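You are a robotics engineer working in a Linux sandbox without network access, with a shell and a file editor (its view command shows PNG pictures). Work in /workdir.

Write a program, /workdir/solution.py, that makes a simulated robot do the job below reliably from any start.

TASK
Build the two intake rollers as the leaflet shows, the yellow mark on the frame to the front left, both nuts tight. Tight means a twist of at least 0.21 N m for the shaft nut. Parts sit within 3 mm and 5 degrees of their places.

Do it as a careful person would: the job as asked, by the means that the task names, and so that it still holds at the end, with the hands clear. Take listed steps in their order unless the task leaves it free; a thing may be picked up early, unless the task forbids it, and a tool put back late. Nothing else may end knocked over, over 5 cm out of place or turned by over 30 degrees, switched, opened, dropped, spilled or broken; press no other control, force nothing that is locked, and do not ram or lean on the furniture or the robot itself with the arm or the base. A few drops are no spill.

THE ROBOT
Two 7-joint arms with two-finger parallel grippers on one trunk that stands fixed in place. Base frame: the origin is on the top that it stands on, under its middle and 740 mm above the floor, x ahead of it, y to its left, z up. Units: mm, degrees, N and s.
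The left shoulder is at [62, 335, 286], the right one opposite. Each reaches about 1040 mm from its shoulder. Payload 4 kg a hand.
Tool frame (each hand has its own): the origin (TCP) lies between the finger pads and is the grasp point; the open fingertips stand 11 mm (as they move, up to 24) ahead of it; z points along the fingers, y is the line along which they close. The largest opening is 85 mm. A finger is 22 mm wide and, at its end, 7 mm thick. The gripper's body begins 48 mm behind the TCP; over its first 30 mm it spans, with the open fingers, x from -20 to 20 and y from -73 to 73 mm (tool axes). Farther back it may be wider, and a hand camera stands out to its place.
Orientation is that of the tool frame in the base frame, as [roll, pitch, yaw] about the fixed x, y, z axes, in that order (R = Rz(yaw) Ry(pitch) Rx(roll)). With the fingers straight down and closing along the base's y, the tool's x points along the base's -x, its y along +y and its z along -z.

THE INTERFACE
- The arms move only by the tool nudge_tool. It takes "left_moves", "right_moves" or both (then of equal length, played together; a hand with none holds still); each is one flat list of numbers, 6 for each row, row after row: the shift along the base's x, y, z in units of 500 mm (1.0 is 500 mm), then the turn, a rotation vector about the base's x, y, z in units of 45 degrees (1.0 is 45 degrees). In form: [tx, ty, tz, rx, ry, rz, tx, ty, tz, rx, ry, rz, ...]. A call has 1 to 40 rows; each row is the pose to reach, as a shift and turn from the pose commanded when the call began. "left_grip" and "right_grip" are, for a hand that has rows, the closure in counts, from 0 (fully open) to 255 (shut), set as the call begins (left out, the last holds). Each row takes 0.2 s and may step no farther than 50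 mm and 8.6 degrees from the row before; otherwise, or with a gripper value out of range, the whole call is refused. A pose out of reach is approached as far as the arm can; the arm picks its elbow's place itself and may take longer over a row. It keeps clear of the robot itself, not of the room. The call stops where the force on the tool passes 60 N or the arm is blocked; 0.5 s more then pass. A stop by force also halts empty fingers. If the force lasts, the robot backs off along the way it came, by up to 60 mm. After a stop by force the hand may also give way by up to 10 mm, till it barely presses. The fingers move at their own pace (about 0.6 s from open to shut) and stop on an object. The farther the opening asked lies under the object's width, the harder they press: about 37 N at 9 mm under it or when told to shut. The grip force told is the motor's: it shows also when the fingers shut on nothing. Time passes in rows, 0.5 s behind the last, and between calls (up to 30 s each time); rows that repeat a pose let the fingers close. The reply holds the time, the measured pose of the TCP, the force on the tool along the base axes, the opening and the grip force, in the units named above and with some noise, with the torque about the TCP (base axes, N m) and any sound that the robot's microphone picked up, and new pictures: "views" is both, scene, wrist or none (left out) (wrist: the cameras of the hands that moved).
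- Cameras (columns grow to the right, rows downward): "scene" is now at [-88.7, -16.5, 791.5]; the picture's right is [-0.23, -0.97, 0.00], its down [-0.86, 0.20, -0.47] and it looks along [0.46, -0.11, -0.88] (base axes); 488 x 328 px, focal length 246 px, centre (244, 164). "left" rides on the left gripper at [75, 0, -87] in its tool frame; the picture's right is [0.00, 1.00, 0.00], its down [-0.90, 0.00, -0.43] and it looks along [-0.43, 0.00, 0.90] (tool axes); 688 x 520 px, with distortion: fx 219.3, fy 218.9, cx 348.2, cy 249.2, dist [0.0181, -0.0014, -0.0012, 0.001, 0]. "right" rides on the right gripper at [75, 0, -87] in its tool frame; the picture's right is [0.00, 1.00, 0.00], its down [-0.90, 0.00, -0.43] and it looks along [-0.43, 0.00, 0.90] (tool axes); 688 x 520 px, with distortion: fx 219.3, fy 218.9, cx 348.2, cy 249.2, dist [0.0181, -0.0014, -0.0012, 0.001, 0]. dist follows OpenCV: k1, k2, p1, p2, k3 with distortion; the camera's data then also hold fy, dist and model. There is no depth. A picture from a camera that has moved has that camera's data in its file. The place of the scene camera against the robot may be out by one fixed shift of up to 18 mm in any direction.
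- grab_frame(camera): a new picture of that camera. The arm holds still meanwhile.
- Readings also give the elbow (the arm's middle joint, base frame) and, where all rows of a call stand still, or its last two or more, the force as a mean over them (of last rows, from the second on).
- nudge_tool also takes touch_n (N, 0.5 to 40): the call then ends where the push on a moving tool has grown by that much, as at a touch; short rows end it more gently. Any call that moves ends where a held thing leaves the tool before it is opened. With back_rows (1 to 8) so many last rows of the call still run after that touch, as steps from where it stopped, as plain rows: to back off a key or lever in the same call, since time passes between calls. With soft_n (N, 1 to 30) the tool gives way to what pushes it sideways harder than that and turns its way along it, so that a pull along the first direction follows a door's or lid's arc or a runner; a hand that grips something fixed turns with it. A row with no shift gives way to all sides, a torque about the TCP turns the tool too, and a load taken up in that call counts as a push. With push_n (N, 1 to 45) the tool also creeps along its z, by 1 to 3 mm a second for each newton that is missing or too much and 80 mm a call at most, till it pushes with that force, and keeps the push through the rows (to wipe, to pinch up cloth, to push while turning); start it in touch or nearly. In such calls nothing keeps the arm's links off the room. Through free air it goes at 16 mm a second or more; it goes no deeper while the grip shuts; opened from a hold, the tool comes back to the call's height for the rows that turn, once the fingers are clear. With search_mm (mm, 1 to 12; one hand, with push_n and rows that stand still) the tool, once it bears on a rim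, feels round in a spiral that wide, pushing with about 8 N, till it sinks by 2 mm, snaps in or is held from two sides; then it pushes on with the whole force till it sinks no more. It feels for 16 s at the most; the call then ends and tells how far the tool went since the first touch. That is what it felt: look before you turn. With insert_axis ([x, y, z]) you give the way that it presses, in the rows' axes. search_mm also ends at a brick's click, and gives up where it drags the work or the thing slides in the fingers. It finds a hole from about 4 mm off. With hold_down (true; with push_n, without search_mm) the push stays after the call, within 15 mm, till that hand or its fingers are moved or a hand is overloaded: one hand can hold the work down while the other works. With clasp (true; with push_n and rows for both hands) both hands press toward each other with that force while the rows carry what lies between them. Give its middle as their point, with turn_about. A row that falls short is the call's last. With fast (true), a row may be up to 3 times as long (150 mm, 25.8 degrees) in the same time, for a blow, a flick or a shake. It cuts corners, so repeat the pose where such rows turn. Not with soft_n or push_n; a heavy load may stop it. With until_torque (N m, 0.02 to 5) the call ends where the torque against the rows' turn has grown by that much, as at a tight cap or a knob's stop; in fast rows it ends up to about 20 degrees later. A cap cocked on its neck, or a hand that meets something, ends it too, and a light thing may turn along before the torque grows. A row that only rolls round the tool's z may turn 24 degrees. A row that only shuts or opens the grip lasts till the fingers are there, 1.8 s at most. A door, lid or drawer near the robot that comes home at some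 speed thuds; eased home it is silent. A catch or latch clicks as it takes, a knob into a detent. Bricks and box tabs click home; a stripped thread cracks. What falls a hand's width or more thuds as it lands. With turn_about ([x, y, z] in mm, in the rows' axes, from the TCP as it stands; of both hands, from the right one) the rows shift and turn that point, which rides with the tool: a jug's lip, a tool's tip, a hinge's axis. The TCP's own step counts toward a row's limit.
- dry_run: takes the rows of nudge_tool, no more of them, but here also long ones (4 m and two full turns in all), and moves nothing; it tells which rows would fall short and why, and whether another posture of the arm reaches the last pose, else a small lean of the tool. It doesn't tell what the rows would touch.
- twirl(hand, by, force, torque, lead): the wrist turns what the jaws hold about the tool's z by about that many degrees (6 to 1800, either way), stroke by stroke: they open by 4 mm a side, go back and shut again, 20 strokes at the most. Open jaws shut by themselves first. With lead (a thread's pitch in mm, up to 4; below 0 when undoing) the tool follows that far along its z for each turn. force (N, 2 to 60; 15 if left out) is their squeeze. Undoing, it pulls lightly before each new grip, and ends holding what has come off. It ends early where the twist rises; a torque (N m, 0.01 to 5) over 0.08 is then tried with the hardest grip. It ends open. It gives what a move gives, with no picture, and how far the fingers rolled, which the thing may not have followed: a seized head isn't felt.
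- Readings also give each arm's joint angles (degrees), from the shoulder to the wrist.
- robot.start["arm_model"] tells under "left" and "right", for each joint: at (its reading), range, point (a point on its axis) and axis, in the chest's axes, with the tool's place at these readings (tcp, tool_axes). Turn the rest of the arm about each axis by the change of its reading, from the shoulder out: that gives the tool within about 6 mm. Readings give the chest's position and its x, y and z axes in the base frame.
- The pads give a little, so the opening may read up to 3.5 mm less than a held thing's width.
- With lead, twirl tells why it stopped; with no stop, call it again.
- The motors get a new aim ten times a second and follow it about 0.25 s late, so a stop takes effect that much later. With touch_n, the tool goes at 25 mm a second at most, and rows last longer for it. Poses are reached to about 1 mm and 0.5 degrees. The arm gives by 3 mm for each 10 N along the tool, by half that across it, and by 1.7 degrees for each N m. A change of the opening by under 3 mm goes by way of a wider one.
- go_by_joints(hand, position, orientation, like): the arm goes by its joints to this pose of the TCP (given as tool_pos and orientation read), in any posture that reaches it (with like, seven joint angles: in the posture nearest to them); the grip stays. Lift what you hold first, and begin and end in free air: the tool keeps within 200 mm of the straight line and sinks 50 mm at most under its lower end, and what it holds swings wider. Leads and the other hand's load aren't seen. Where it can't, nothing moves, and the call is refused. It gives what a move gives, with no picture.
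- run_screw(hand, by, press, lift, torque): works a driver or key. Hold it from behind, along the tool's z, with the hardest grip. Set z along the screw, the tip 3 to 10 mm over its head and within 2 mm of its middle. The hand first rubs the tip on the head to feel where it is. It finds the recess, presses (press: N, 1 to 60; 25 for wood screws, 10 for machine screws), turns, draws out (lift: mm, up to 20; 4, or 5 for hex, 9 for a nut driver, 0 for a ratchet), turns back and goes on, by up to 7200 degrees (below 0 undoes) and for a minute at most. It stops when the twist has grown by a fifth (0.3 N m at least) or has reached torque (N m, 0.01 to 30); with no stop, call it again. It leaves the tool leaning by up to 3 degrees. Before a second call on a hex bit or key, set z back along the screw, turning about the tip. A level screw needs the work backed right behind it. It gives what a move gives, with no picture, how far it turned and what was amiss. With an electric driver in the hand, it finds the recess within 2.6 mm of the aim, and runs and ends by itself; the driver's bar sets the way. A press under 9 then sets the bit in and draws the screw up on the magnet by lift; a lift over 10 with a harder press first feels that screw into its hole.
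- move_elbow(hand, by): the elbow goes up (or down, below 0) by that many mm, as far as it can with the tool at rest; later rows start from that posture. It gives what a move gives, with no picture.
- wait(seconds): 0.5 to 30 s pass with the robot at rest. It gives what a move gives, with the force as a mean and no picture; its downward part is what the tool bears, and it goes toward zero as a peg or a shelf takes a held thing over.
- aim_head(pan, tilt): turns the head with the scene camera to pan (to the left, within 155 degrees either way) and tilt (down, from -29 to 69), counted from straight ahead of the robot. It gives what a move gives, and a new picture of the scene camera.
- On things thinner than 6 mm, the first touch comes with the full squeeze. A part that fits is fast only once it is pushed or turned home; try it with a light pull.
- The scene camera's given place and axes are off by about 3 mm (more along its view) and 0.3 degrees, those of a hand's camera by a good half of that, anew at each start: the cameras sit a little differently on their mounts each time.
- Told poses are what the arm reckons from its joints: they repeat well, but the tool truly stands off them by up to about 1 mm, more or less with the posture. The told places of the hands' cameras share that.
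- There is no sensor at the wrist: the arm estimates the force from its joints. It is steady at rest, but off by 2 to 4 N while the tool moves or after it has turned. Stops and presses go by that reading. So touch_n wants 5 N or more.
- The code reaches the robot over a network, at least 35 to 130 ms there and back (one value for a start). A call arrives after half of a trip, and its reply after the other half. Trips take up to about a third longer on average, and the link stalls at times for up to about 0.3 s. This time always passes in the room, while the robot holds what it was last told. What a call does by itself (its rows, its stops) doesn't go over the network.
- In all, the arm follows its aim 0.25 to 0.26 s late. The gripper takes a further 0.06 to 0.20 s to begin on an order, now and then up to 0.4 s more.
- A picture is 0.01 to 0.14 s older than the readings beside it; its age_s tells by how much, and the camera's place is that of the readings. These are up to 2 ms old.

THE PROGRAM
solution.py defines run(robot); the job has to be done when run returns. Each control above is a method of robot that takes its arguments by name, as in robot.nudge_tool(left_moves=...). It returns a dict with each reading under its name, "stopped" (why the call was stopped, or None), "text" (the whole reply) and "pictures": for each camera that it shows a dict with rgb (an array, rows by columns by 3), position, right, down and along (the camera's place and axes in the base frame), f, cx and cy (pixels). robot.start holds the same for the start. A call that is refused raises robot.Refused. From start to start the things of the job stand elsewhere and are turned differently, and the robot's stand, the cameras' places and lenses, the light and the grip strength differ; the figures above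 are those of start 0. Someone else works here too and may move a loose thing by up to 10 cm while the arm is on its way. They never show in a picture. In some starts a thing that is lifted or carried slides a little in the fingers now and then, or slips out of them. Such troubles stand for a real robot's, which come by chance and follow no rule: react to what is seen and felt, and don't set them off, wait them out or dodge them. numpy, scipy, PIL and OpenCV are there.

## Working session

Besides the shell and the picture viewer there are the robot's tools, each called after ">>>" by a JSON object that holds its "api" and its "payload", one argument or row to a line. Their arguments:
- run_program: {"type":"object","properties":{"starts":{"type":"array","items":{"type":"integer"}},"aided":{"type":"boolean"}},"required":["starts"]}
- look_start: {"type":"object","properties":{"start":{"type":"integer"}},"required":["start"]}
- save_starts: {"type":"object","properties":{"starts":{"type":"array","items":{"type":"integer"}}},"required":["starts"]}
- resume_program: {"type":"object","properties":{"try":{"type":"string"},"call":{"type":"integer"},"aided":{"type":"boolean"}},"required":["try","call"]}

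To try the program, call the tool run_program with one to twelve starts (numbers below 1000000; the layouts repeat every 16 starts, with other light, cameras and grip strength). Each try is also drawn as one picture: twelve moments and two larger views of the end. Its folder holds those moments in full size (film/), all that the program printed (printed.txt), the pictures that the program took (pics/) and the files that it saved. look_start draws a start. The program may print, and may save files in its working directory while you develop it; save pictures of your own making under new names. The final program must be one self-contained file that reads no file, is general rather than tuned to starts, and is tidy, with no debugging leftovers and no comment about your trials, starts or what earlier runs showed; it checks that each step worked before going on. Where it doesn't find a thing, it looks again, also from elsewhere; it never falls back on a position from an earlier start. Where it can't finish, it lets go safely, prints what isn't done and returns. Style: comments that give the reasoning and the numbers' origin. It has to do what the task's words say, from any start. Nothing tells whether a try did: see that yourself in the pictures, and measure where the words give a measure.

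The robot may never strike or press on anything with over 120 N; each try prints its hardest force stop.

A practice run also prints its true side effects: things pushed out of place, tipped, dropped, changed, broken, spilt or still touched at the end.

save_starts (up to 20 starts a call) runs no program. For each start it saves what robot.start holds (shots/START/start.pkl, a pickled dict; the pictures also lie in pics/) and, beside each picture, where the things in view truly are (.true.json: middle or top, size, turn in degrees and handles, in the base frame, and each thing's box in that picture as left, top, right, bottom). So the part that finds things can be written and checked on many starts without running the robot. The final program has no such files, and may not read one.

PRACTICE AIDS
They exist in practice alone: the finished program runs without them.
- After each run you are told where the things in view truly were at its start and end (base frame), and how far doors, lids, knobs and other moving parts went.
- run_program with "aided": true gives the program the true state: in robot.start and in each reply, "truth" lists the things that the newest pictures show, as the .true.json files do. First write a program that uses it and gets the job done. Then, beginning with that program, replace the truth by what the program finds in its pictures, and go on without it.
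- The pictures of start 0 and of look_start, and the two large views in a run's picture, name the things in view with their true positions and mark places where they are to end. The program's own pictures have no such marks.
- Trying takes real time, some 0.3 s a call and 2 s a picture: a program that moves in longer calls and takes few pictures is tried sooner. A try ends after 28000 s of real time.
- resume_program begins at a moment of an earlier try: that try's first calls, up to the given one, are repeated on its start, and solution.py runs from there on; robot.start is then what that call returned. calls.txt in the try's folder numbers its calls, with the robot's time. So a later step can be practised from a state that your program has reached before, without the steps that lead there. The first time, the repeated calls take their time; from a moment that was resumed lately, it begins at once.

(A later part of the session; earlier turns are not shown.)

```bash
cd /workdir && cat src/d_shape.py src/e_bench.py
```

```text
# ---------------------------------------------------------------------------------------------------------------------
# What the parts look like
# ---------------------------------------------------------------------------------------------------------------------

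def polar(radii, angles):
    return np.asarray(radii, float).reshape(-1, 1) * np.c_[np.cos(np.radians(angles)), np.sin(np.radians(angles))]


class Shape:
    """A part as a prism along z about its middle: a rim and holes, each an outline."""

    CELL, SPAN = 0.2, 80.0      # of the raster that tells where there is material

    def __init__(self, height, rim, holes):
        self.height, self.rim, self.section = height, rim, np.vstack([rim, *holes])
        solid = np.zeros((int(2 * self.SPAN / self.CELL),) * 2, np.uint8)
        for outline, value in [(rim, 1)] + [(hole, 0) for hole in holes]:
            cv2.fillPoly(solid, [self.cells(outline)], value)
        self.solid = cv2.erode(solid, np.ones((3, 3))) > 0

    def cells(self, points):
        return np.round((np.clip(points[..., :2], -79, 79) + self.SPAN) / self.CELL).astype(np.int32)

    def outline(self, view, where):
        """The edges of both faces that the part itself doesn't hide, and the two lines where its side turns away."""
        eye = apply(inverse(where), view.position)
        lift = np.array([0, 0, np.copysign(self.height / 2, eye[2]), 0, 0, 0])
        rows = np.vstack([self.section + lift, self.section - lift])
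        probes = rows[:, None, :3] + unit(eye - rows[:, None, :3]) * np.arange(1, 36, 1.5)[:, None]
        cells = self.cells(probes)
        hidden = (self.solid[cells[..., 1], cells[..., 0]] & (np.abs(probes[..., 2]) < self.height / 2)).any(1)
        near, far = ~hidden.reshape(2, -1)
        # A wall seen edge-on gives one edge in the picture, that against the background.
        pixels = view.project(apply(where, rows[:, :3])).reshape(2, -1, 2)
        merged = near & far & (np.linalg.norm(pixels[0] - pixels[1], axis=1) < 1.5)
        on_rim = np.arange(len(near)) < len(self.rim)
        sight = eye[:2] - self.rim[:, :2]
        faces = sight[:, 0] * self.rim[:, 4] > sight[:, 1] * self.rim[:, 3]
        turning = (self.rim + np.roll(self.rim, 1, 0))[faces != np.roll(faces, 1), :2] / 2
        count = int(self.height / 2 * np.linalg.norm(eye[:2]) / np.linalg.norm(eye))
        sides = [(x, y, self.height * ((i + 0.5) / count - 0.5), 0, 0, 1) for x, y in turning for i in range(count)]
        rows = np.vstack([rows[np.r_[near & ~(merged & ~on_rim), far & ~(merged & on_rim)]], *sides])
        return rows[view.sees(apply(where, rows[:, :3]))]

    def corners(self, where):
        """Points on the rims of both faces."""
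        rim = self.rim[::2, :3]
        return apply(where, np.vstack([rim + UP * self.height / 2, rim - UP * self.height / 2]))


def wheel_shape():
    """x points to a corner of the bore. The six windows between the slanted spokes have five corners each."""
    window = np.array([(11.7, -49.2), (21.4, -28.4), (21.4, -4.2), (21.35, 17.8), (12.0, -7.5)])
    holes = [polygon(polar(window[:, 0], window[:, 1] + angle), step=2.2) for angle in range(0, 360, 60)]
    bore = polygon(polar(7.45, np.arange(0, 360, 60)), step=1.5)
    return Shape(HEIGHT['green'], circle(RADIUS['green'], 0, 60), holes + [bore])


def plate_shape():
    corner = 12.0
    middles = np.array([(1, 1), (-1, 1), (-1, -1), (1, -1)]) * np.subtract(PLATE_HALF, corner)
    rim = np.vstack([middle + polar(corner, 90 * i + np.array([0, 30, 60, 90])) for i, middle in enumerate(middles)])
    return Shape(HEIGHT['plate'], polygon(rim, step=3), [circle(BORE['plate'], 0, 16, (0, y)) for y in PLATE_HOLES])


SHAPES = {kind: Shape(HEIGHT[kind], circle(RADIUS[kind], 0, 36), [circle(BORE[kind], 0, 24)])
          for kind in ('short', 'long', 'nut')}
SHAPES.update(green=wheel_shape(), orange=wheel_shape(), plate=plate_shape())


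def likeness(kind, rgb, ground):
    """How much a colour looks like a part of that kind (0 to 1). Black and white count against the ground's colour,
    since glare and shade change the grey table by more than they differ from it."""
    red, yellow = tints(rgb)
    if kind == 'green':
        return ramp(red, -0.15, -0.35) * ramp(yellow, 0.15, 0.35)
    if kind == 'orange':
        return ramp(red, 0.30, 0.42) * ramp(red - 0.5 * yellow, -0.06, 0.06)
    if kind == 'plate':
        return ramp(yellow, -0.15, -0.4)
    if kind == 'nut':
        return ramp(yellow, 0.62, 0.85) * ramp(red, 0.08, 0.18) * ramp(red - 0.5 * yellow, 0.0, -0.1)
    if kind == 'short':
        return ramp(rgb.max(-1) / ground.max(-1), 0.8, 0.55) * ramp(np.abs(red - 0.15), 0.4, 0.25)
    return ramp(rgb[..., 2] / ground[..., 2], 1.12, 1.4) * ramp(np.hypot(red - 0.06, yellow - 0.12), 0.3, 0.18)


# ---------------------------------------------------------------------------------------------------------------------
# The model of the table, and finding the loose parts on it
# ---------------------------------------------------------------------------------------------------------------------

SIGHTING = 0.55         # least score of a part; in plain view one gets 0.7 to 0.95, a corner or a shadow up to 0.55
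COLOURED = 0.15         # what wheels and plate get for their colour, which nothing else on the table has


def box_distance(points, half, top, middle=(0, 0)):
    """Distance to an upright block that stands on the table; below zero inside."""
    beyond = np.c_[np.abs(points[:, :2] - middle) - half, points[:, 2] - top]
    return np.linalg.norm(np.maximum(beyond, 0), axis=1) + np.minimum(beyond.max(1), 0)


def post_distance(points, radius, top, middle=(0, 0), bottom=-100.0):
    out = np.linalg.norm(points[:, :2] - middle, axis=1) - radius
    over = np.maximum(points[:, 2] - top, bottom - points[:, 2])
    return np.hypot(np.maximum(out, 0), np.maximum(over, 0)) + np.minimum(np.maximum(out, over), 0)


def post_points(radius, bottom, top, middle):
    return np.vstack([circle(radius, z, 12, middle)[:, :3] for z in np.linspace(bottom, top, 4)])


class Part:
    """A loose part: its pose has z along the bore; score tells how sure the sighting is."""

    def __init__(self, kind, where, score=1.0):
        self.kind, self.pose, self.score = kind, where, score
        self.width = None       # the opening that the fingers read while they hold it

    @property
    def place(self):
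        return self.pose[:3, 3]

    def distance(self, points):
        local, half = apply(inverse(self.pose), points), HEIGHT[self.kind] / 2
        if self.kind == 'plate':
            return box_distance(np.abs(local), PLATE_HALF, half)
        return post_distance(local, RADIUS[self.kind], half, bottom=-half)


class Bench:
    """All that is known of the table: the fixed things, the loose parts and what is on the shafts."""

    def __init__(self, board, frame, leaflet):
        self.board, self.frame, self.leaflet = board, frame, leaflet
        self.parts = []
        self.stacks = ([], [])

    def stack_top(self, shaft):
        return SEAT_Z + sum(HEIGHT[kind] for kind in self.stacks[shaft])

    def shaft_place(self, shaft, z=0.0):
        return apply(self.frame, (0, SHAFT_Y[shaft], z))

    def unbuilt(self, kind):
        """How many of a kind are not on the shafts yet. The plate is on both."""
        counts = [stack.count(kind) for stack in self.stacks]
        return KIT[kind] - (max(counts) if kind == 'plate' else sum(counts))

    @property
    def built(self):
        return sum(KIT[kind] - self.unbuilt(kind) for kind in KIT)

    def put(self, kind, shaft):
        for stack in self.stacks if kind == 'plate' else [self.stacks[shaft]]:
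            stack.append(kind)

    def loose(self, kind):
        return [part for part in self.parts if part.kind == kind]

    def likeliest(self, parts):
        """Of some sightings, the best: no more of a kind than can still be loose."""
        parts = sorted(parts, key=lambda part: -part.score)
        return [part for kind in KIT for part in [part for part in parts if part.kind == kind][:self.unbuilt(kind)]]

    def support(self, points, beyond=3.0):
        """Height of the surface under points. No flat part has its middle within 3 mm outside an edge."""
        on_board = (np.abs(apply(inverse(self.board), points)[..., :2]) < np.add(BOARD_HALF, beyond)).all(-1)
        on_frame = (np.abs(apply(inverse(self.frame), points)[..., :2]) < np.add(FRAME_HALF, beyond)).all(-1)
        return np.where(on_frame, FRAME_TOP, on_board * BOARD_TOP)

    def fixture_distance(self, points):
        """Distance to the pegs and rails on the board, and to the frame with all that is on it."""
        local = apply(inverse(self.board), points)
        found = [post_distance(local, PEG_RADIUS, PEG_TOP, peg) for peg in PEGS]
        found += [box_distance(local, RAIL_HALF, RAIL_TOP, rail) for rail in RAILS]
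        local = apply(inverse(self.frame), points)
        found.append(box_distance(local, FRAME_HALF, FRAME_TOP))
        for shaft, y in enumerate(SHAFT_Y):
            found += [post_distance(local, radius, top, (0, y)) for radius, top in self.profile(shaft)]
        return np.min(found, 0)

    def leaflet_distance(self, points):
        """Distance to the wedge that holds the leaflet and its stand, less 6 mm for how well its place is known."""
        x, y, z = apply(inverse(self.leaflet), points).T
        front = unit(np.array([SHEET_TOP, SHEET_FOOT - SHEET_HEAD]))
        beyond = np.max([front[0] * (x - SHEET_FOOT - 3) + front[1] * z, -x - STAND_HALF[0], z - SHEET_TOP], 0)
        aside = np.abs(y) - SHEET_HALF
        return np.hypot(np.maximum(beyond, 0), np.maximum(aside, 0)) + np.minimum(np.maximum(beyond, aside), 0) - 6

    def profile(self, shaft):
        """A shaft with its rings as (radius, top) of posts."""
        tops, z = {7.4: HEX_TOP, 4.0: TIP_Z}, SEAT_Z
        for kind in self.stacks[shaft]:
            z += HEIGHT[kind]
            tops[RADIUS.get(kind, PLATE_HALF[0])] = z
        return list(tops.items())

    def cover(self, view):
        """Mark in a picture what the leaflet and the rollers hide, so that their colours aren't taken for parts."""
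        sheet = polygon(SHEET + np.sign(SHEET - SHEET.mean(0)) * (5, 8, 4), step=20)[:, :3]
        view.cover(apply(self.leaflet, np.vstack([sheet, SHEET, rectangle(np.add(STAND_HALF, 8), 3, 6)[:, :3]])))
        for shaft, y in enumerate(SHAFT_Y):
            for radius, top in self.profile(shaft) + [(15.0, SEAT_Z)]:
                view.cover(apply(self.frame, post_points(radius + 3, SEAT_Z, top + 2, (0, y))))


def disc(radius):
    span = np.arange(-int(radius), int(radius) + 1)
    inside = np.hypot(span[:, None], span) <= radius
    return (inside / inside.sum()).astype(np.float32)


def colour_spots(views, bench, middle, half):
    """For each kind, the places (best first) where the views agree on a patch of its colour and size."""
    cell = 3.0
    xs, ys = (np.arange(m - h - 30, m + h + 30, cell) for m, h in zip(middle, half))
    flat = lattice(xs, ys, [0])[:, :2]
    wanted = ((np.abs(flat - middle) < half) & (np.abs(flat - TABLE) < TABLE_HALF)).all(1).reshape(len(xs), -1)
    points = apply(bench.board, lattice(xs, ys, [0])).reshape(len(xs), len(ys), 3)
    points[..., 2] = cv2.blur(bench.support(points), (5, 5))
    spots = {}
    for kind in KIT:
        # Of a white spacer only the top stands out; the others show their colour all over.
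        level = points + UP * (22 if kind == 'long' else 10)
        radius = RADIUS.get(kind, 45.0) / cell
        total, weights = np.zeros(points.shape[:2]), 0.02
        for view in views:
            seen, rgb = view.sees(level), view.colours(level)
            if not seen.any():
                continue
            like = (likeness(kind, rgb, ground_colour(kind, rgb, seen)) * seen).astype(np.float32)
            if kind == 'long':
                behind = view.position + (level - view.position) * (BOARD_TOP - view.position[2]) / (level - view.position)[..., 2:]
                like *= (np.abs(apply(inverse(bench.board), behind)[..., :2] - LABEL) > np.add(LABEL_HALF, 2)).any(-1)
            weight = ramp(cv2.blur(seen.astype(np.float32), (7, 7)), 0.5, 1.0)
            weight = weight * (400 / np.linalg.norm(level - view.position, axis=-1)) ** 4
            total += weight * (cv2.filter2D(like, -1, disc(radius)) - cv2.filter2D(like, -1, disc(2 * radius))) / 0.75
            weights = weights + weight
        score = total / weights
        peaks = (score == ndimage.maximum_filter(score, int(RADIUS.get(kind, 90.0) / cell) + 4)) & (score > 0.06) & wanted
        spots[kind] = sorted(zip(score[peaks], points[peaks] + 10 * UP), key=lambda spot: -spot[0])
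    return spots


def ground_colour(kind, rgb, seen):
    """A map in 3 mm cells with the spacers rubbed out: by a median for dark ones, by an opening for light ones."""
    if kind not in ('short', 'long'):
        return None
    nearest = ndimage.distance_transform_edt(~seen, return_distances=False, return_indices=True)
    halved = np.clip(rgb[tuple(nearest)] / 2, 1, 255).astype(np.uint8)
    if kind == 'short':
        return cv2.medianBlur(halved, 23) * 2.0
    return cv2.morphologyEx(cv2.medianBlur(halved, 13), cv2.MORPH_OPEN, np.ones((9, 9))) * 2.0


def resting(bench, kind, place, rotation):
    """Pose of a part at a place, lowered onto what is under it. A leaning part has its foot on the lower surface."""
    where = pose(place, rotation)
    corners = SHAPES[kind].corners(where)
    flat = abs(wrap(tilt_of(where), 90)) < 1
    floor = bench.support(place) if flat else bench.support(corners[corners[:, 2].argmin()], -3.0)
    return shifted(where, UP * (floor - corners[:, 2].min()))


def best_shifts(views, shape, guesses, span):
    """The guesses, each shifted level by up to span to where it matches the edges best, best first."""
    shifts = lattice(np.arange(-span, span + 0.1, 1.2), np.arange(-span, span + 0.1, 1.2), [0])
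    found = []
    for where in guesses:
        score = sum(edge_match(view, where, shape.outline(view, where)[::2], shifts) for view in views)
        found.append((score.max(), shifted(where, shifts[score.argmax()])))
    return [where for _, where in sorted(found, key=lambda item: -item[0])]


def nearest_views(views, place, count):
    """The nearest views that show a place whole, unless they are much farther off than the first. They are all of one
    camera, since the two disagree by a few mm."""
    rim = place + circle(14, 0, 8)[:, :3]
    costs = [np.linalg.norm(view.position - place) / (view.sees(rim).mean() + 0.01) ** 2 for view in views]
    near = [views[i] for i in np.argsort(costs) if costs[i] < 1.6 * min(costs)]
    return [view for view in near if view.camera == near[0].camera][:count]


class Patch:
    """A round cut-out of a picture about a place, to tell which pose of a ring explains it best."""

    def __init__(self, view, bench, kind, place):
        self.kind, self.eye = kind, view.position
        size = np.hypot(RADIUS[kind], HEIGHT[kind] / 2) + 6
        across = unit(np.cross(place - self.eye, view.axes[1]))
        a, b = np.meshgrid(*[np.linspace(-size, size, 56)] * 2)
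        points = place + a[..., None] * across + b[..., None] * unit(np.cross(place - self.eye, across))
        self.rays = unit(points - self.eye)
        self.used = (np.hypot(a, b) < size) & view.sees(points)
        self.shown = self.used[np.hypot(a, b) < size - 5].mean()
        self.colours = np.sqrt(view.colours(points)[self.used])
        self.blur = 0.9 * np.linalg.norm(place - self.eye) / view.focal[0] / (2 * size / 55)     # 0.9 px, in cells
        self.floor = self.level(float(bench.support(place)))
        # The flat things behind it. Their edges come as several bands, for walls, shade and the error of their place.
        self.grounds = [np.ones(a.shape)]
        for base, half, middle, heights in ((bench.board, TABLE_HALF, TABLE, (0,)),
                                            (bench.board, BOARD_HALF, 0, (BOARD_TOP, 0)),
                                            (bench.board, LABEL_HALF, LABEL, (BOARD_TOP,)),
                                            (bench.frame, FRAME_HALF, 0, (FRAME_TOP, 20, BOARD_TOP))):
            beyond = [(np.abs(apply(inverse(base), self.level(z))[..., :2] - middle) - half).max(-1) for z in heights]
            bands = [beyond[0] < -1.2, np.min(beyond, 0) < -1.2, np.min(beyond, 0) < 1.2]
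            self.grounds += [band for band in bands if 0 < band.mean() < 1]
        self.variance = self.unexplained(self.grounds)

    def level(self, z):
        return self.eye + self.rays * ((z - self.eye[2]) / np.minimum(self.rays[..., 2:], -0.1))

    def unexplained(self, layers):
        """What is left of the patch when each layer is given the colour that suits it best."""
        blurred = cv2.GaussianBlur(np.dstack(layers).astype(np.float32), (0, 0), self.blur)
        basis = np.atleast_3d(blurred)[self.used].astype(float)
        tones = np.linalg.solve(basis.T @ basis + 0.1 * np.eye(len(layers)), basis.T @ self.colours)
        return ((basis @ tones - self.colours) ** 2).sum() + 0.03 * self.colours.size + 1e-6

    def explained(self, where):
        """Share of the patch's variance that goes when a ring (face, wall, bore and shade) is drawn at a pose."""
        eye, rays = apply(inverse(where), self.eye), self.rays @ where[:3, :3]
        radius, bore, half = RADIUS[self.kind], BORE[self.kind], HEIGHT[self.kind] / 2
        steep = np.where(np.abs(rays[..., 2]) < 1e-6, 1e-6, rays[..., 2])
        enter, leave = np.sort([(side - eye[2]) / steep for side in (-half, half)], 0)
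        first, last = (np.linalg.norm(eye[:2] + t[..., None] * rays[..., :2], axis=-1) for t in (enter, leave))
        a, b = (rays[..., :2] ** 2).sum(-1) + 1e-9, rays[..., :2] @ eye[:2]
        root = b * b - a * (eye[:2] @ eye[:2] - radius ** 2)
        meet = (-b - np.sqrt(np.maximum(root, 0))) / a
        wall = (root > 0) & (meet > enter) & (meet < leave)
        upward = (eye[:2] + meet[..., None] * rays[..., :2]) @ where[2, :2] / radius
        hole = first < bore
        through = hole & (last < bore)
        outside = ~wall & (first >= radius)
        shade = np.exp(-(np.linalg.norm(self.floor[..., :2] - where[:2, 3], axis=-1) / (1.4 * radius)) ** 2)
        layers = [(first < radius) & ~hole, wall, wall * upward, hole & ~through, through, outside * shade]
        share = 1 - self.unexplained(layers + [outside * ground for ground in self.grounds]) / self.variance
        # The dark bore of a white spacer would fit as a black one, were it not for its light face.
        lit = (layers[0] * abs(where[2, 2]) + np.maximum(layers[2], 0))[self.used] ** 4 + 1e-9
        red, _, blue = (np.average(self.colours, 0, lit) / np.average(self.colours, 0, outside[self.used] + 1e-9)) ** 2
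        return self.shown * share * {'short': ramp(red, 1.25, 1.0), 'long': ramp(blue, 0.9, 1.15)}.get(self.kind, 1.0)


def leans_on_something(bench, kind, where):
    """Whether a tilted ring meets the board's edge or a fixture as high up as their tops are, 9 mm at least."""
    half = HEIGHT[kind] / 2
    rings = [(r, -np.sign(where[2, 2]) * half) for r in (0.2, 0.4, 0.6, 0.8)] + [(1, z) for z in (-half, 0, half)]
    skin = apply(where, np.vstack([circle(RADIUS[kind] * r, z, 24)[:, :3] for r, z in rings]))
    foot = skin[skin[:, 2].argmin()]
    raised = skin[(skin[:, 2] > foot[2] + 8) & ((skin - where[:3, 3])[:, :2] @ (foot - where[:3, 3])[:2] < 0)]
    board = box_distance(apply(inverse(bench.board), raised), BOARD_HALF, BOARD_TOP)
    steep = 2 * RADIUS[kind] * np.sqrt(1 - where[2, 2] ** 2) > 8
    return steep and len(raised) > 0 and abs(min(board.min(), bench.fixture_distance(raised).min())) < 3


def locate_ring(views, bench, kind, place):
    """Pose of a round part near a place: upright, lying on its side, or leaning on something next to it."""
    shape, views = SHAPES[kind], nearest_views(views, place, 2)
    spins = [np.eye(3)]
    if kind in WHEELS:
        spins = [rot_z(yaw) @ rot_y(flip) for yaw in range(0, 60, 6) for flip in (0, 180)]
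    upright = best_shifts(views, shape, [resting(bench, kind, place, spin) for spin in spins], 9)[0]

    def tipped(angles, headings):
        rotations = [turn(rot_z(heading)[:, 1] * angle) @ upright[:3, :3] for angle in angles for heading in headings]
        return best_shifts(views, shape, [resting(bench, kind, place, rotation) for rotation in rotations], 6)

    def settled(where, freedom):
        for reach in (2, 2, 1.5, 1.5):
            where, share = fit_outline(views, resting(bench, kind, where[:3, 3], where[:3, :3]), shape.outline, freedom, (reach,))
        return where, share

    fits = [settled(where, FLAT) for where in [upright] + tipped([90], range(0, 180, 15))[:3]]
    for where in tipped([15, 30] if kind in WHEELS else [25, 45, 65], range(0, 360, 30))[:4]:
        where, share = settled(where, (1, 1, 0, 1, 1, 1))
        if abs(wrap(tilt_of(where), 90)) > 8:
            fits.append((where, share))
    # A wheel has edges enough to be judged by them; a plain ring has not.
    patches = [] if kind in WHEELS else [Patch(view, bench, kind, place) for view in views]
    parts = []
    for where, share in fits:
        score = share + COLOURED
        if patches:
            score = np.cbrt(max(np.mean([patch.explained(where) for patch in patches]), 0) ** 2 * share)
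        if abs(wrap(tilt_of(where), 90)) > 8:       # more freedom always fits a little better
            score -= 0.02 if leans_on_something(bench, kind, where) else 0.15
        parts.append(Part(kind, where, score))
    return max(parts, key=lambda part: part.score)


def locate_plate(views, bench, place):
    """Pose of the plate: on its rails, flat on something else, or with one side on a rail or peg."""
    shape, views = SHAPES['plate'], nearest_views(views, place, 3)
    xs, ys = place[:2, None] + np.arange(-130, 130, 3.0)
    fits = []
    for floor in (RAIL_TOP, float(bench.support(place))):
        z = floor + HEIGHT['plate'] / 2
        blue = mean_over(views, lattice(xs, ys, [z]), lambda rgb: likeness('plate', rgb, None) - 0.5)
        guess = shifted(best_rectangle(blue, xs, ys, PLATE_HALF, 15, np.arange(-90, 90, 3)), UP * z)
        fits.append(fit_outline(views, best_shifts(views, shape, [guess], 7)[0], shape.outline, FLAT, (3, 2, 1.5, 1.5)))
    rails = apply(bench.board, np.c_[RAILS, [RAIL_TOP] * 2])
    if Part('plate', fits[0][0]).distance(rails).max() < 1:
        return Part('plate', fits[0][0], fits[0][1] + COLOURED)
    for guess, _ in fits[:2]:
        where, share = fit_outline(views, guess, shape.outline, FREE, (5, 4, 3, 2, 1.5, 1.5))
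        fits.append((resting(bench, 'plate', where[:3, 3], where[:3, :3]), share - 0.1))
    where, share = max(fits, key=lambda fit: fit[1])
    return Part('plate', where, share + COLOURED)


def locate(views, bench, kind, place):
    return locate_plate(views, bench, place) if kind == 'plate' else locate_ring(views, bench, kind, place)


def find_parts(views, bench, middle=TABLE, half=TABLE_HALF, known=(), expected=()):
    """Loose parts in a stretch of the table (board axes), other than the known ones. The places of expected ones are
    tried whatever their colour. Coloured kinds go first, as their shade and glare would pass for spacers."""
    found, mark = [], apply(bench.frame, (*MARK, FRAME_TOP))
    spots = colour_spots(views, bench, middle, half)

    def is_new(place):
        return all(part.distance(place[None])[0] > 6 for part in [*known, *found])

    def sightings(kind):
        for part in expected:
            if part.kind == kind:
                again = locate(views, bench, kind, part.place)
                again.score += 0.08 * (np.linalg.norm(again.place - part.place) < 6)
                yield again
        fresh = [spot for spot in spots[kind] if is_new(spot[1]) and (kind != 'nut' or np.hypot(*(spot[1] - mark)[:2]) > 15)]
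        for colour, place in fresh[:bench.unbuilt(kind) + (6 if kind == 'long' else 2)]:
            likely = ramp(colour, 0.0, 0.45 if kind == 'short' else 0.25)
            if likely > SIGHTING:
                part = locate(views, bench, kind, place)
                part.score *= likely
                yield part

    for kinds in (WHEELS, ('plate',), ('nut',), ('short', 'long')):
        parts = [part for kind in kinds if bench.unbuilt(kind) for part in sightings(kind)]
        for part in sorted(parts, key=lambda part: -part.score):
            if part.score > SIGHTING and is_new(part.place):
                found.append(part)
    return bench.likeliest(found)


def held_outline(tool, kind):
    """outline_for of a part in the fingers. Where it sinks into a pad, the edge is the pad's."""
    def outline(view, where):
        rows = SHAPES[kind].outline(view, where)
        x, y, _ = np.abs(apply(inverse(tool) @ where, rows[:, :3])).T
        return rows[(x > PAD_HALF) | (y < view.opening / 2 - 1.2)]
    return outline


def locate_held(view, tool, load):
    """Pose of a held ring or plate, and the share of its edges found. The pads leave it free to slide between them, to
    tip about the line on which they close and to roll about its bore."""
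    expected, outline = tool @ load.pose, held_outline(tool, load.kind)
    bore = expected[:3, 2]
    axes = np.c_[unit(np.cross(tool[:3, 1], bore)), tool[:3, 1], bore]
    if abs(bore @ tool[:3, 1]) > 0.7:       # held by its faces
        axes = tool[:3, :3]
    slides = lattice(np.arange(-12, 12.1, 0.8), [0], np.arange(-9, 9.1, 1.5))
    best = (-np.inf, expected)
    for tip, roll in product(range(-24, 25, 4), (-10, -5, 0, 5, 10) if load.kind in WHEELS else (0,)):
        guess = pose(expected[:3, 3], turn(axes[:, 1] * tip) @ turn(bore * roll) @ expected[:3, :3])
        score = edge_match(view, guess, outline(view, guess)[::2], slides @ axes.T)
        score -= 0.004 * (np.linalg.norm(slides, axis=1) + abs(tip) / 2)        # most likely it is where it was
        if score.max() > best[0]:
            best = (score.max(), shifted(guess, axes @ slides[score.argmax()]))
    return fit_outline([view], best[1], outline, (1, 1, 1, 0, 1, 1), (2, 1.5, 1.2, 1.2), axes=axes)


def locate_held_nut(view, tool, load, lifted):
    """The same for a nut, which is seen at a slant and whose knurled rim tells its distance to 5 mm only. But till it
    is lifted its height is known, and from then on only its weight makes it slide."""
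    expected, outline = tool @ load.pose, held_outline(tool, 'nut')
    axes = np.c_[UP if lifted else unit(np.cross(tool[:3, 1], UP)), tool[:3, 1], UP]
    slides = lattice(np.arange(-12, 12.1, 0.6), np.arange(-1, 1.1, 0.5), [0]) @ axes.T
    score = edge_match(view, expected, outline(view, expected), slides) - 0.004 * np.linalg.norm(slides, axis=1)
    return fit_outline([view], shifted(expected, slides[score.argmax()]), outline, SLIDE, (2, 1.5, 1.2), axes=axes)


def locate_tip(view, place):
    """The end of a stud near a place, or None. From plumb above its flat mirrors the ceiling light, so it is a bright
    disc, which in dim light merges with its chamfer. Blue is left out, which makes the plate dark."""
    tint = np.array([0.6, 0.4, 0.0])
    across = np.arange(-5.4, 5.5, 0.3)
    shifts = place + lattice(across, across, [0])
    fits = []
    for radius in TIP_RADII:
        inside, outside = (view.colours(shifts[:, None] + circle(radius + gap, 0, 20)[:, :3]) @ tint for gap in (-0.7, 0.9))
        guess = pose(shifts[np.minimum(inside - outside, 60).mean(1).argmax()])
        fits.append(fit_outline([view], guess, lambda *_: circle(radius, 0, 24), SLIDE, (1.5, 1.2), tint))
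    where, share = max(fits, key=lambda fit: fit[1])
    log('tip shares', [fit[1] for fit in fits])  # DEV
    return where[:3, 3] if share > 0.6 else None
```

```bash
cd /workdir && cat src/f_arm.py src/g_plan.py
```

```text
# ---------------------------------------------------------------------------------------------------------------------
# The arms
# ---------------------------------------------------------------------------------------------------------------------

# From the robot's arm model, without its sideways offsets of about 12 mm: good to a few degrees in each joint.
SHOULDER, UPPER_ARM, FOREARM, HAND = np.array([60.0, 330.0, 285.9]), 420.8, 314.3, 309.5
JOINT_LOW = np.array([-175, -126, -175, 12, -175, -117, -175.0])        # the elbow is kept from stretching out
JOINT_HIGH = np.array([175, 126, 175, 145, 175, 117, 175.0])
JOINT_SPEED = 23.0                          # degrees a second of go_by_joints
BASE_RADIUS, POLE, POLE_RADIUS = 47.0, (-55.0, 0.0), 45.0
CAMERA = np.array([75.0, 0.0, -87.0])       # in tool axes
TRAVEL_Z = 228.0                            # TCP height at which fingers and load pass 25 mm over the shafts
PAD_HALF, WIDE_OPEN = 11.0, 85.0
OPENINGS, COUNTS = (0, 11.2, 21.5, 41.2, 52.3, 65.2, 72.5, 85), (255, 220, 190, 130, 100, 60, 40, 0)


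def lean(azimuth, angle):
    """Tool axes for fingers that point down, tipped by angle toward the azimuth, with the camera on that side."""
    return rot_z(azimuth) @ rot_y(-angle) @ np.diag([1.0, -1.0, -1.0])


def finger_tip(opening):
    """How far the fingertips stand ahead of the TCP: they swing on links of 57.15 mm, from 11 (open) to 24 (shut)."""
    return 24.8 - 57.15 + np.sqrt(57.15 ** 2 - (opening / 2 - 5.4) ** 2)


def hand_balls(opening):
    """The hand as balls in tool axes: x, y, z, radius, and how many mm of room count as one for that ball."""
    y, z = opening / 2, finger_tip(opening)
    finger = [(x, y + out, z, 0, 1) for x in (-PAD_HALF, PAD_HALF) for out in (0, 7.5)]
    finger += [(x, y + 3.8, z - back, 3.8, 1) for x in (-7.2, 0, 7.2) for back in (3.8, 10, 17, 26)]
    finger += [(x, y + out, z - back, r, 1) for x in (-4, 4) for out, back, r in ((9, 16, 7), (10, 27, 9))]
    finger += [(0, y + 15, z - 38, 14, 2), (0, y + 20, z - 50, 17, 2), (0, max(y + 15, 42), -55, 22, 3),
               (0, 46, -82, 25, 3), (0, 18, -66, 24, 3)]
    body = [(0, 0, -112, 44, 4), (84, 0, -107, 32, 2), (55, 0, -130, 28, 4)]
    body += [(0, 0, back, 48, 5) for back in (-155, -205, -255)] + [(0, 0, -HAND, 62, 5)]
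    return np.vstack([finger, np.multiply(finger, (1, -1, 1, 1, 1)), body])


def forward(side, joints):
    """Elbows, wrists and tool poses for rows of joint angles; side is 1 for the left arm, -1 for the right."""
    q = np.atleast_2d(joints) * (-side, 1, side, 1, side, 1, side)
    upper = Rotation.from_euler('ZY', q[:, :2], degrees=True)
    fore = upper * Rotation.from_euler('ZY', q[:, 2:4], degrees=True)
    hand = fore * Rotation.from_euler('ZYZ', q[:, 4:] + (0, 0, 180), degrees=True)
    elbows = SHOULDER * (1, side, 1) + upper.apply(UP * UPPER_ARM)
    wrists = elbows + fore.apply(UP * FOREARM)
    tools = np.tile(np.eye(4), (len(q), 1, 1))
    tools[:, :3, :3], tools[:, :3, 3] = hand.as_matrix(), wrists + hand.apply(UP * HAND)
    return elbows, wrists, tools


def backward(side, tools, swivel, flip):
    """Joint angles for tool poses, with the third joint at swivel and the sixth of the sign flip. A pose out of reach
    comes out with the elbow straight, which is past JOINT_LOW."""
    reach = tools[:, :3, 3] - HAND * tools[:, :3, 2] - SHOULDER * (1, side, 1)
    bend = np.arccos(np.clip(((reach ** 2).sum(1) - UPPER_ARM ** 2 - FOREARM ** 2) / (2 * UPPER_ARM * FOREARM), -1, 1))
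    wrist = np.c_[FOREARM * np.sin(bend), 0 * bend, UPPER_ARM + FOREARM * np.cos(bend)] @ rot_z(side * swivel).T
    out = (reach[:, :2] ** 2).sum(1) - wrist[:, 1] ** 2
    level = np.sqrt(np.maximum(out, 0))
    q = np.degrees(np.c_[np.arctan2(reach[:, 1], reach[:, 0]) - np.arctan2(wrist[:, 1], level),
                         np.arctan2(level, reach[:, 2]) - np.arctan2(wrist[:, 0], wrist[:, 2]),
                         np.full(len(bend), np.radians(side * swivel)), bend * (out > 0)])
    fore = Rotation.from_euler('ZY', q[:, :2], degrees=True) * Rotation.from_euler('ZY', q[:, 2:], degrees=True)
    m = fore.inv().as_matrix() @ tools[:, :3, :3]
    hand = np.c_[np.arctan2(flip * m[:, 1, 2], flip * m[:, 0, 2]), flip * np.arccos(np.clip(m[:, 2, 2], -1, 1)),
                 np.arctan2(-flip * m[:, 2, 1], flip * m[:, 2, 0])]
    return wrap(np.c_[q, np.degrees(hand)]) * (-side, 1, side, 1, side, 1, side)


def placed(balls, tools):
    """Balls given in tool axes at each of some tool poses: poses x balls x 5."""
    out = np.tile(balls, (len(tools), 1, 1))
    out[..., :3] = balls[:, :3] @ tools[:, :3, :3].transpose(0, 2, 1) + tools[:, None, :3, 3]
    return out


def link_balls(start, end, radius):
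    points = start[:, None] + (end - start)[:, None] * np.linspace(0, 1, 8)[:, None]
    return np.concatenate([points, np.broadcast_to((radius, 5), points.shape[:2] + (2,))], -1)


def arm_balls(side, joints, hand):
    """Upper arm (8 balls), forearm (8) and hand for rows of joint angles."""
    elbows, wrists, tools = forward(side, joints)
    return np.concatenate([link_balls(0 * elbows + SHOULDER * (1, side, 1), elbows, 62), link_balls(elbows, wrists, 60),
                           placed(hand, tools)], 1)


def between(start, end, count):
    """Poses on the straight way from one to another, without the first."""
    spin = turn_vector(end[:3, :3] @ start[:3, :3].T)
    step = np.r_[end[:3, 3] - start[:3, 3], spin]
    return np.array([nudged(start, step * (i + 1) / count) for i in range(count)])


class Blocked(Trouble):
    """The arm could not make a move."""


class Link:
    """The robot and its newest readings."""

    def __init__(self, robot):
        self.robot, self.readings = robot, dict(robot.start)

    def call(self, control, **arguments):
        try:
            reply = getattr(self.robot, control)(**arguments)
        except self.robot.Refused as refusal:
            raise Blocked(f'{control} was refused: {refusal}') from None
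        self.readings.update(reply)
        return reply


def as_rows(steps):
    """Steps of shift (mm) and turn (degrees) in the units of nudge_tool."""
    return [float(value) for value in (np.atleast_2d(steps) / (500, 500, 500, 45, 45, 45)).ravel()]


class Arm:
    """One arm. Moves are reckoned from the measured pose, so the lag that friction leaves is made up as it goes."""

    def __init__(self, link, name):
        self.link, self.name, self.side = link, name, 1 if name == 'left' else -1
        self.offset, self.gain = np.zeros(3), np.ones(3)        # of its camera
        self.load = None                                        # the held part, its pose in tool axes
        self.lost = None                                        # the load that has just slipped out

    def read(self, what):
        return np.array(self.link.readings[f'{self.name}_{what}'], float)

    @property
    def tool(self):
        return pose(self.read('tool_pos'), Rotation.from_euler('xyz', self.read('orientation'), degrees=True).as_matrix())

    @property
    def joints(self):
        return self.read('joint angles')

    @property
    def opening(self):
        return float(self.read('opening'))

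    def balls(self, opening=None):
        """The hand with its load."""
        balls = hand_balls(self.opening if opening is None else opening)
        if self.load is None:
            return balls
        rims = SHAPES[self.load.kind].corners(self.load.pose)[::2]
        return np.vstack([balls, np.c_[rims, np.zeros(len(rims)), np.ones(len(rims))]])

    def checked(self, reply):
        if self.load is not None and self.opening < self.load.width - 4:
            self.load, self.lost = None, self.load
            raise Trouble('the part slipped out of the fingers')
        if 'out of reach' in reply['text']:
            raise Blocked('the arm fell short of a pose')
        return reply

    def play(self, steps, opening=None, **options):
        """Run rows. A stop that no option asked for is trouble."""
        expected = bool(options.keys() & {'touch_n', 'push_n', 'until_torque'})
        if opening is not None:
            options[f'{self.name}_grip'] = int(round(np.interp(opening, OPENINGS, COUNTS)))
        reply = self.checked(self.link.call('nudge_tool', **{f'{self.name}_moves': as_rows(steps)}, **options))
        if reply['stopped'] and not expected:
            raise Blocked(f'the arm was stopped: {reply["stopped"]}')
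        return reply

    def steps_to(self, target, pace=40.0, count=1):
        step = np.r_[target[:3, 3] - self.tool[:3, 3], turn_vector(target[:3, :3] @ self.tool[:3, :3].T)]
        count = int(np.ceil(max(count, min(38, np.linalg.norm(step[:3]) / pace), np.linalg.norm(step[3:]) / 7)))
        return step * np.arange(1, count + 1)[:, None] / count

    def move(self, target, pace=40.0, **options):
        """Go straight to a pose at pace mm a row; the last row is repeated so that the hand comes to rest."""
        steps = self.steps_to(target, pace)
        return self.play(np.vstack([steps, steps[-1]]), **options)

    def shift(self, by, pace=40.0, **options):
        return self.move(shifted(self.tool, by), pace, **options)

    def grip(self, opening):
        self.play(np.zeros((2, 6)), opening)

    def rise(self):
        """Straight up to the travel height. All that may hang over the hand is the robot itself, so if that is in the
        way, there is room ahead."""
        if self.tool[2, 3] < TRAVEL_Z - 5:
            try:
                self.shift(UP * (TRAVEL_Z - self.tool[2, 3]), pace=20)
            except Blocked:
                self.shift(np.array([60, 0, 0]), pace=20)
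                self.shift(UP * (TRAVEL_Z - self.tool[2, 3]), pace=20)

    def swing(self, joints):
        """Go to a posture by the joints."""
        tool = forward(self.side, joints)[2][0]
        angles = Rotation.from_matrix(tool[:3, :3]).as_euler('xyz', degrees=True)
        reply = self.checked(self.link.call('go_by_joints', hand=self.name, position=tool[:3, 3].tolist(),
                                            orientation=angles.tolist(), like=joints.tolist()))
        if reply['stopped']:
            raise Blocked(f'the arm was stopped: {reply["stopped"]}')

    def twirl(self, by, **options):
        return self.link.call('twirl', hand=self.name, by=by, lead=float(np.copysign(PITCH, by)), **options)

    def follow(self, way):
        for stop in way:
            if stop.shape == (4, 4):
                self.move(stop)
            else:
                self.swing(stop)

    def picture(self):
        return self.link.call('grab_frame', camera=self.name)['pictures'][self.name]


# ---------------------------------------------------------------------------------------------------------------------
# Choosing a hand, a posture and a way there
# ---------------------------------------------------------------------------------------------------------------------

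HOVER = 60.0            # over a grasp: the fingers clear all loose parts, and the camera sees 0.8 mm a pixel


class Visit:
    """Something to do at a pose (work), reached straight from above by way of hover and top.

    cost weighs it against others, in seconds of travel. The fingers go from opening to shut there. part is the one to
    be taken; yaw is that of a held part against the frame.
    """

    def __init__(self, work, opening, shut, cost=0.0, part=None, hover=HOVER, top=TRAVEL_Z, yaw=0.0):
        self.work, self.opening, self.shut, self.cost, self.part, self.yaw = work, opening, shut, cost, part, yaw
        self.hover = shifted(work, UP * hover)
        self.top = shifted(work, UP * max(hover, top - work[2, 3]))
        self.column = np.array([self.top, (self.top + self.hover) / 2, self.hover, shifted(work, UP * hover / 2),
                                shifted(work, UP * hover / 7), work])


class Plan:
    """A visit with the arm that makes it, its joints down the column, and where the other arm is parked meanwhile.
    The way there holds tool poses to go to straight, and postures to go to by the joints."""

    def __init__(self, arm, visit, joints, way, parked):
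        self.arm, self.visit, self.joints, self.way, self.parked = arm, visit, joints, way, parked


def wrist_bent(joints):
    return np.r_[joints[:5], np.copysign(max(abs(joints[5]), 30), joints[5]), joints[6]]


class Planner:
    """Keeps the arms clear of the table's things and of each other. One arm works while the other is parked."""

    def __init__(self, bench, arms):
        self.bench, self.arms = bench, arms
        self.last = None        # the plan last followed
        self.shunned = []       # (arm, posture) of visits that went wrong

    def other(self, arm):
        return self.arms[arm is self.arms[0]]

    def room(self, balls, but=None):
        """Least room of some balls (the last but one axis) to the ground, and to everything that stands on it."""
        flat = balls.reshape(-1, 5)
        points = flat[:, :3]
        ground = np.minimum(points[:, 2], box_distance(apply(inverse(self.bench.board), points), BOARD_HALF, BOARD_TOP))
        things = [self.bench.leaflet_distance(points), post_distance(points, POLE_RADIUS, 900, POLE)]
        # The robot keeps its hands 11 mm from its arms' bases.
        things += [post_distance(points, BASE_RADIUS + 11, SHOULDER[2], SHOULDER[:2] * (1, side)) for side in (1, -1)]
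        things = np.min(things, 0)
        low = points[:, 2] - flat[:, 3] < TIP_Z + 30
        things[low] = np.minimum(things[low], self.bench.fixture_distance(points[low]))
        low = points[:, 2] - flat[:, 3] < 80
        for part in self.bench.parts:
            if part is not but:
                things[low] = np.minimum(things[low], part.distance(points[low]))
        return [((room - flat[:, 3]) / flat[:, 4]).reshape(balls.shape[:-1]).min(-1) for room in (ground, things)]

    def hand_costs(self, visits):
        """What the nearness of things adds to each visit. Poses are known to about 1 mm."""
        costs = np.zeros(len(visits))
        for key in {(visit.opening, visit.shut, visit.part) for visit in visits}:
            group = [i for i, visit in enumerate(visits) if (visit.opening, visit.shut, visit.part) == key]
            columns = np.array([visits[i].column for i in group])
            balls = [placed(hand_balls(key[0]), columns.reshape(-1, 4, 4)).reshape(len(group), -1, 5)]
            balls += [placed(hand_balls(opening), columns[:, -1]) for opening in (key[1], (key[0] + key[1]) / 2)]
            ground, things = self.room(np.concatenate(balls, 1), key[2])
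            costs[group] = 60 * np.maximum(1.8 - ground, 0) + 20 * ramp(things, 6, 1) + 60 * np.maximum(1 - things, 0)
        return costs

    def is_free(self, arm, postures, hand, other_posture, need):
        """Whether the whole arm has that much room in each posture, the other arm and itself included."""
        balls = arm_balls(arm.side, postures, hand)
        if min(room.min() for room in self.room(balls[:, 3:])) < need:
            return False
        others = arm_balls(-arm.side, other_posture, self.other(arm).balls())
        for mine, theirs, gap in ((balls, others[:, others[0, :, 3] > 12], 12), (balls[:, 16:], balls[:, :8], 6)):
            apart = np.linalg.norm(mine[:, :, None, :3] - theirs[:, None, :, :3], axis=-1)
            if (apart - mine[:, :, None, 3] - theirs[:, None, :, 3]).min() < gap:
                return False
        return True

    def route(self, arm, start, goal, other_posture):
        """Postures that lead from start to goal, straight or over the top; None if all ways are barred."""
        def raised(joints, by):
            return np.clip(joints - np.array([0, by, 0, 0, 0, 0, 0]), JOINT_LOW + 5, JOINT_HIGH - 5)

        def straightened(joints):
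            return np.r_[joints[0], min(joints[1], 15), joints[2], min(joints[3], 85), joints[4], joints[5] / 2, joints[6]]

        ways = [[]] + [[raised((start + goal) / 2, by)] for by in (12, 25)] + [[straightened((start + goal) / 2)]]
        ways += [[raised(start, by), raised(goal, by)] for by in (15, 30)] + [[straightened(start), straightened(goal)]]
        for way in ways:
            stops = [start] + [wrist_bent(joints) for joints in way] + [goal]
            lines = [np.linspace(a, b, int(np.abs(b - a).max() / 3) + 4) for a, b in zip(stops, stops[1:])]
            path = np.vstack(lines)
            # The ends were checked as visits. In between, the simple arm model is off by some 10 mm.
            away = np.minimum(np.abs(path - start).max(1), np.abs(path - goal).max(1))
            padded = arm.balls() + (0, 0, 0, 14, 0)
            if all(not rows.any() or self.is_free(arm, path[rows], hand, other_posture, 1)
                   for rows, hand in ((away > 15, padded), ((away > 4) & (away <= 15), arm.balls()))):
                return [leg for line in lines for leg in self.legs(arm, line)]
        return None

    def legs(self, arm, line):
        """Split a line of postures till go_by_joints takes each piece as it is: it leaves a way on which the tool
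        strays 200 mm from the straight line or sinks 50 mm under its ends. No piece ends with the wrist straight,
        where a pose no longer tells the posture."""
        places = forward(arm.side, line)[2][:, :3, 3]
        stray = np.linalg.norm(places - np.linspace(places[0], places[-1], len(line)), axis=1).max()
        cuts = [i for i in range(1, len(line) - 1) if abs(line[i, 5]) > 20]
        if not cuts or (stray < 160 and places[:, 2].min() > min(places[0, 2], places[-1, 2]) - 30):
            return [line[-1]]
        cut = min(cuts, key=lambda i: abs(i - len(line) / 2))
        return self.legs(arm, line[:cut + 1]) + self.legs(arm, line[cut:])

    @staticmethod
    def rests(arm):
        """Folded high over its own side of the table or swung back, the nearer first. The wrist stays much as it is."""
        wrist = np.clip(arm.joints[4:], (-160, -55, -160), (160, 55, 160))
        swings = sorted((-50, -130), key=lambda angle: abs(angle - arm.joints[0]))
        return [wrist_bent(np.r_[angle, 15, 0, 85, wrist]) for angle in swings]

    def postures(self, arm, visits):
        """For each way to bend the arm: the joint angles down each visit's column, and what they cost. With a load,
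        go_by_joints won't take the wrist through straight."""
        columns = np.array([visit.column for visit in visits])
        for swivel, flip in product((0, -35, 35, -70, 70), [np.sign(arm.joints[5])] if arm.load else (1, -1)):
            joints = backward(arm.side, columns.reshape(-1, 4, 4), swivel, flip).reshape(len(visits), -1, 7)
            margin = np.minimum(joints - JOINT_LOW, JOINT_HIGH - joints).min((1, 2))
            bent = np.abs(joints[..., 5]).min(1)        # a straight wrist is singular
            sweep = np.ptp(joints, axis=1).max(1)
            costs = 15 * ramp(margin, 25, 7) + 12 * ramp(bent, 35, 14) + sweep / 20 + abs(swivel) / 12
            for which, posture in self.shunned:
                costs += 25 * (which is arm) * ramp(np.abs(joints[:, -1] - posture).max(1), 50, 15)
            yield joints, np.where((margin > 7) & (bent > 14) & (sweep < 80), costs, np.inf)

    def is_near(self, arm, targets, opening=None, parked=None, need=1.0):
        """Whether the tool can go straight from pose to pose with the arm bent the way it is."""
        now = arm.joints
        tools = np.vstack([between(a, b, 4 + int(np.linalg.norm((b - a)[:3, 3]) / 10))
                           for a, b in zip([arm.tool] + targets, targets)])
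        path = backward(arm.side, tools, now[2], np.sign(now[5]))
        return (np.abs(path - now).max() < 70 and (np.minimum(path - JOINT_LOW, JOINT_HIGH - path) > 5).all()
                and np.abs(path[:, 5]).min() > 10
                and self.is_free(arm, path, arm.balls(opening), self.other(arm).joints if parked is None else parked, need))

    def risen(self, arm):
        """The way straight up toward the travel height as far as there is room, and the posture at its end."""
        for share in (1.0, 0.6, 0.3):
            top = shifted(arm.tool, UP * share * (TRAVEL_Z - arm.tool[2, 3]))
            if top[2, 3] > arm.tool[2, 3] + 5 and self.is_near(arm, [top], need=-2):
                here, there = backward(arm.side, np.array([arm.tool, top]), arm.joints[2], np.sign(arm.joints[5]))
                return [top], arm.joints + wrap(there - here)
        return [], arm.joints

    def choose(self, arms, visits, onward=None):
        """The cheapest plan for one of the visits. onward gives, for each arm, the ends of the carry to the shaft."""
        costs = self.hand_costs(visits) + [visit.cost for visit in visits]
        visits, costs = [visit for visit, cost in zip(visits, costs) if cost < 250], costs[costs < 250]
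        options = []
        for arm in arms if visits else []:
            if onward:
                ends, extra, azimuths = onward[arm]
                extra = extra + np.array([self.mismatch(visit, azimuths) for visit in visits])
            for joints, strain in self.postures(arm, visits):
                far = np.abs(joints[:, 2] - arm.joints).max(1)
                total = costs + strain + far / JOINT_SPEED + 8 * ramp(far, 20, 35)
                if onward:      # a long carry counts double: a part that slips on the way may be lost
                    carry = np.abs(joints[:, :1] - ends).max(2) * 2 / JOINT_SPEED + extra
                    total += carry.min(1, initial=np.inf, where=joints[:, :1, 5] * ends[:, 5] > 0)
                options += [(total[i], arm, visits[i], joints[i]) for i in np.flatnonzero(np.isfinite(total))]
        risen = {arm: self.risen(arm) for arm in arms}
        for _, arm, visit, joints in sorted(options, key=lambda option: option[0])[:400]:
            for parked in self.rests(self.other(arm)):
                if self.is_free(arm, joints, hand_balls(visit.opening)[-7:], parked, 0):
                    way = self.way_to(arm, visit, joints, parked, *risen[arm])
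                    if way is not None:
                        return Plan(arm, visit, joints, way, parked)
        raise Trouble('no hand finds a clear way to it')

    def mismatch(self, visit, azimuths):
        """Cost of arriving at the shaft at each azimuth after a grip: a wheel's hexagon fits only every 60 degrees."""
        turned = yaw_of(visit.part.pose) + azimuths - yaw_of(visit.work) - yaw_of(self.bench.frame)
        return 30.0 * (visit.part.kind in WHEELS) * (np.abs(wrap(turned - 30, 60)) > 6.5)

    def way_to(self, arm, visit, joints, parked, rise, start):
        """Nothing if the hand is over the visit already; else up and across, straight if the posture changes little."""
        far, bent = np.linalg.norm((visit.hover - arm.tool)[:3, 3]), np.abs(joints[2] - arm.joints).max()
        if (far < 6 and bent < 8) or (far < 40 and bent < 45 and self.is_near(arm, [visit.hover], visit.opening, parked)):
            return []
        change = np.abs(joints[0] - start)
        if change.max() < 45 and change[2] < 20 and self.is_near(arm, rise + [visit.top], None, parked, 3):
            return rise + [visit.top]
        legs = self.route(arm, start, joints[0], parked)
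        return legs and rise + legs

    def ends(self, arm, visits):
        """(postures, costs, azimuths) of the ways in which an arm could make one of the visits."""
        costs, azimuths = self.hand_costs(visits), [yaw_of(visit.work) for visit in visits]
        ways = [(joints[:, 0], strain + costs, azimuths) for joints, strain in self.postures(arm, visits)]
        joints, costs, azimuths = (np.concatenate(column) for column in zip(*ways))
        return joints[costs < 100], costs[costs < 100], azimuths[costs < 100]

    def park(self, arm, posture):
        if np.abs(arm.joints - posture)[[1, 3]].max() < 8 and np.linalg.norm(
                arm.tool[:3, 3] - forward(arm.side, posture)[2][0, :3, 3]) < 70:
            return
        rise, start = self.risen(arm)
        legs = self.route(arm, start, posture, self.other(arm).joints)
        if legs is None:
            raise Trouble(f'the {arm.name} arm finds no way to its rest')
        arm.follow(rise + legs)

    def travel(self, plan):
        self.last = plan
        self.park(self.other(plan.arm), plan.parked)
        log('travel', plan.arm.name, plan.visit.work[:3, 3], 'cost', plan.visit.cost, self.hand_costs([plan.visit]), [w.ndim for w in plan.way], plan.joints[0].round(), plan.joints[-1].round())  # DEV
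        plan.arm.follow(plan.way)


# ---------------------------------------------------------------------------------------------------------------------
# Grips
# ---------------------------------------------------------------------------------------------------------------------

BORE_LEAN = 38.0        # the lean at which the camera stands plumb over the lowest corner of the finger pads
AZIMUTHS = np.arange(0, 360, 12.0)


def face_up(where):
    return where if where[2, 2] >= 0 else where @ pose(rotation=rot_y(180))


def width_of(kind):
    return 2 * RADIUS.get(kind, PLATE_HALF[0])


def tool_at(point, azimuth, angle, opening):
    """The tool whose fingertips have their lowest corner (their middle, if plumb) at a point."""
    axes = lean(azimuth, angle)
    return pose(point - axes @ (-PAD_HALF * np.sign(angle), 0, finger_tip(opening)), axes)


def grips(part):
    """All the visits by which a part could be taken. Those that don't leave it ready for its shaft cost more."""
    kind, base = part.kind, face_up(part.pose)
    bottom, width = -HEIGHT[kind] / 2, width_of(kind)
    doubt = 40 * ramp(part.score, 0.7, 0.4)
    visits = []

    def add(tool, cost, across=width):
        visits.append(Visit(tool, across + 14, across, cost + doubt, part))
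        visits.append(Visit(tool, across + 8, across, cost + doubt + 14, part, top=0))      # for tight corners

    if kind == 'plate':
        for azimuth, (lift, cost) in product((90, -90), ((-4, 0), (2, 8))):
            add(base @ tool_at((0, 0, bottom + lift), azimuth, 0, width), cost)
    elif tilt_of(base) < 70:
        # lift is from the part's lower face to the fingers; higher grips clear pegs and the board's edge but hold less.
        lifts = {'short': ((2.5, 0), (5, 15)), 'long': ((8, 0), (14.5, 8)), 'nut': ((3.5, 0), (6, 15))}
        for azimuth, (lift, cost) in product(AZIMUTHS - yaw_of(base), lifts.get(kind, ((3, 0), (10.5, 15)))):
            point = UP * (bottom + lift)
            for angle, extra in ((0, 0),) if kind == 'nut' else ((BORE_LEAN, 0), (15, 60), (0, 60)):
                add(base @ tool_at(point, azimuth, angle, width), cost + extra)
    if kind != 'plate' and tilt_of(base) > 30:
        # Taken with the camera low and then leant the other way, a part on its side comes up onto its face. Where there
        # is no room for that, any grip will do to bring it out into the open, even one by its faces.
        heading = np.degrees(np.arctan2(base[1, 2], base[0, 2]))
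        for quarter, angle in product((0, 180, 90, 270) if tilt_of(base) > 70 else (0, 180), (-22, -10, 0, 20, 40)):
            across, ahead = HEIGHT[kind] if quarter % 180 else width, rot_z(heading + quarter)[:, 0]
            for aside, under in product((0, -5, 5), (8.5, 5.5)):
                tool = tool_at(part.place - under * UP + ahead * (aside - 7 * np.sign(angle)), heading + quarter, angle, across)
                tilt = min(release_tilts(inverse(tool) @ part.pose).values())
                add(tool, (55 + tilt / 2 if tilt < falls_upright(kind) else 110) + abs(aside) + 2 * (8.5 - under), across)
    return visits


def release_tilts(held):
    """For each lean at which the hand can work at the board, how far a held part's bore is then from plumb."""
    return {angle: tilt_of(face_up(pose(rotation=lean(0, angle)) @ held)) for angle in range(-10, 63, 6)}


def falls_upright(kind):
    """A ring let go at a tilt falls onto its face while its middle is over that; 20 degrees are kept in hand."""
    return np.degrees(np.arctan2(width_of(kind), HEIGHT[kind])) - 20
```

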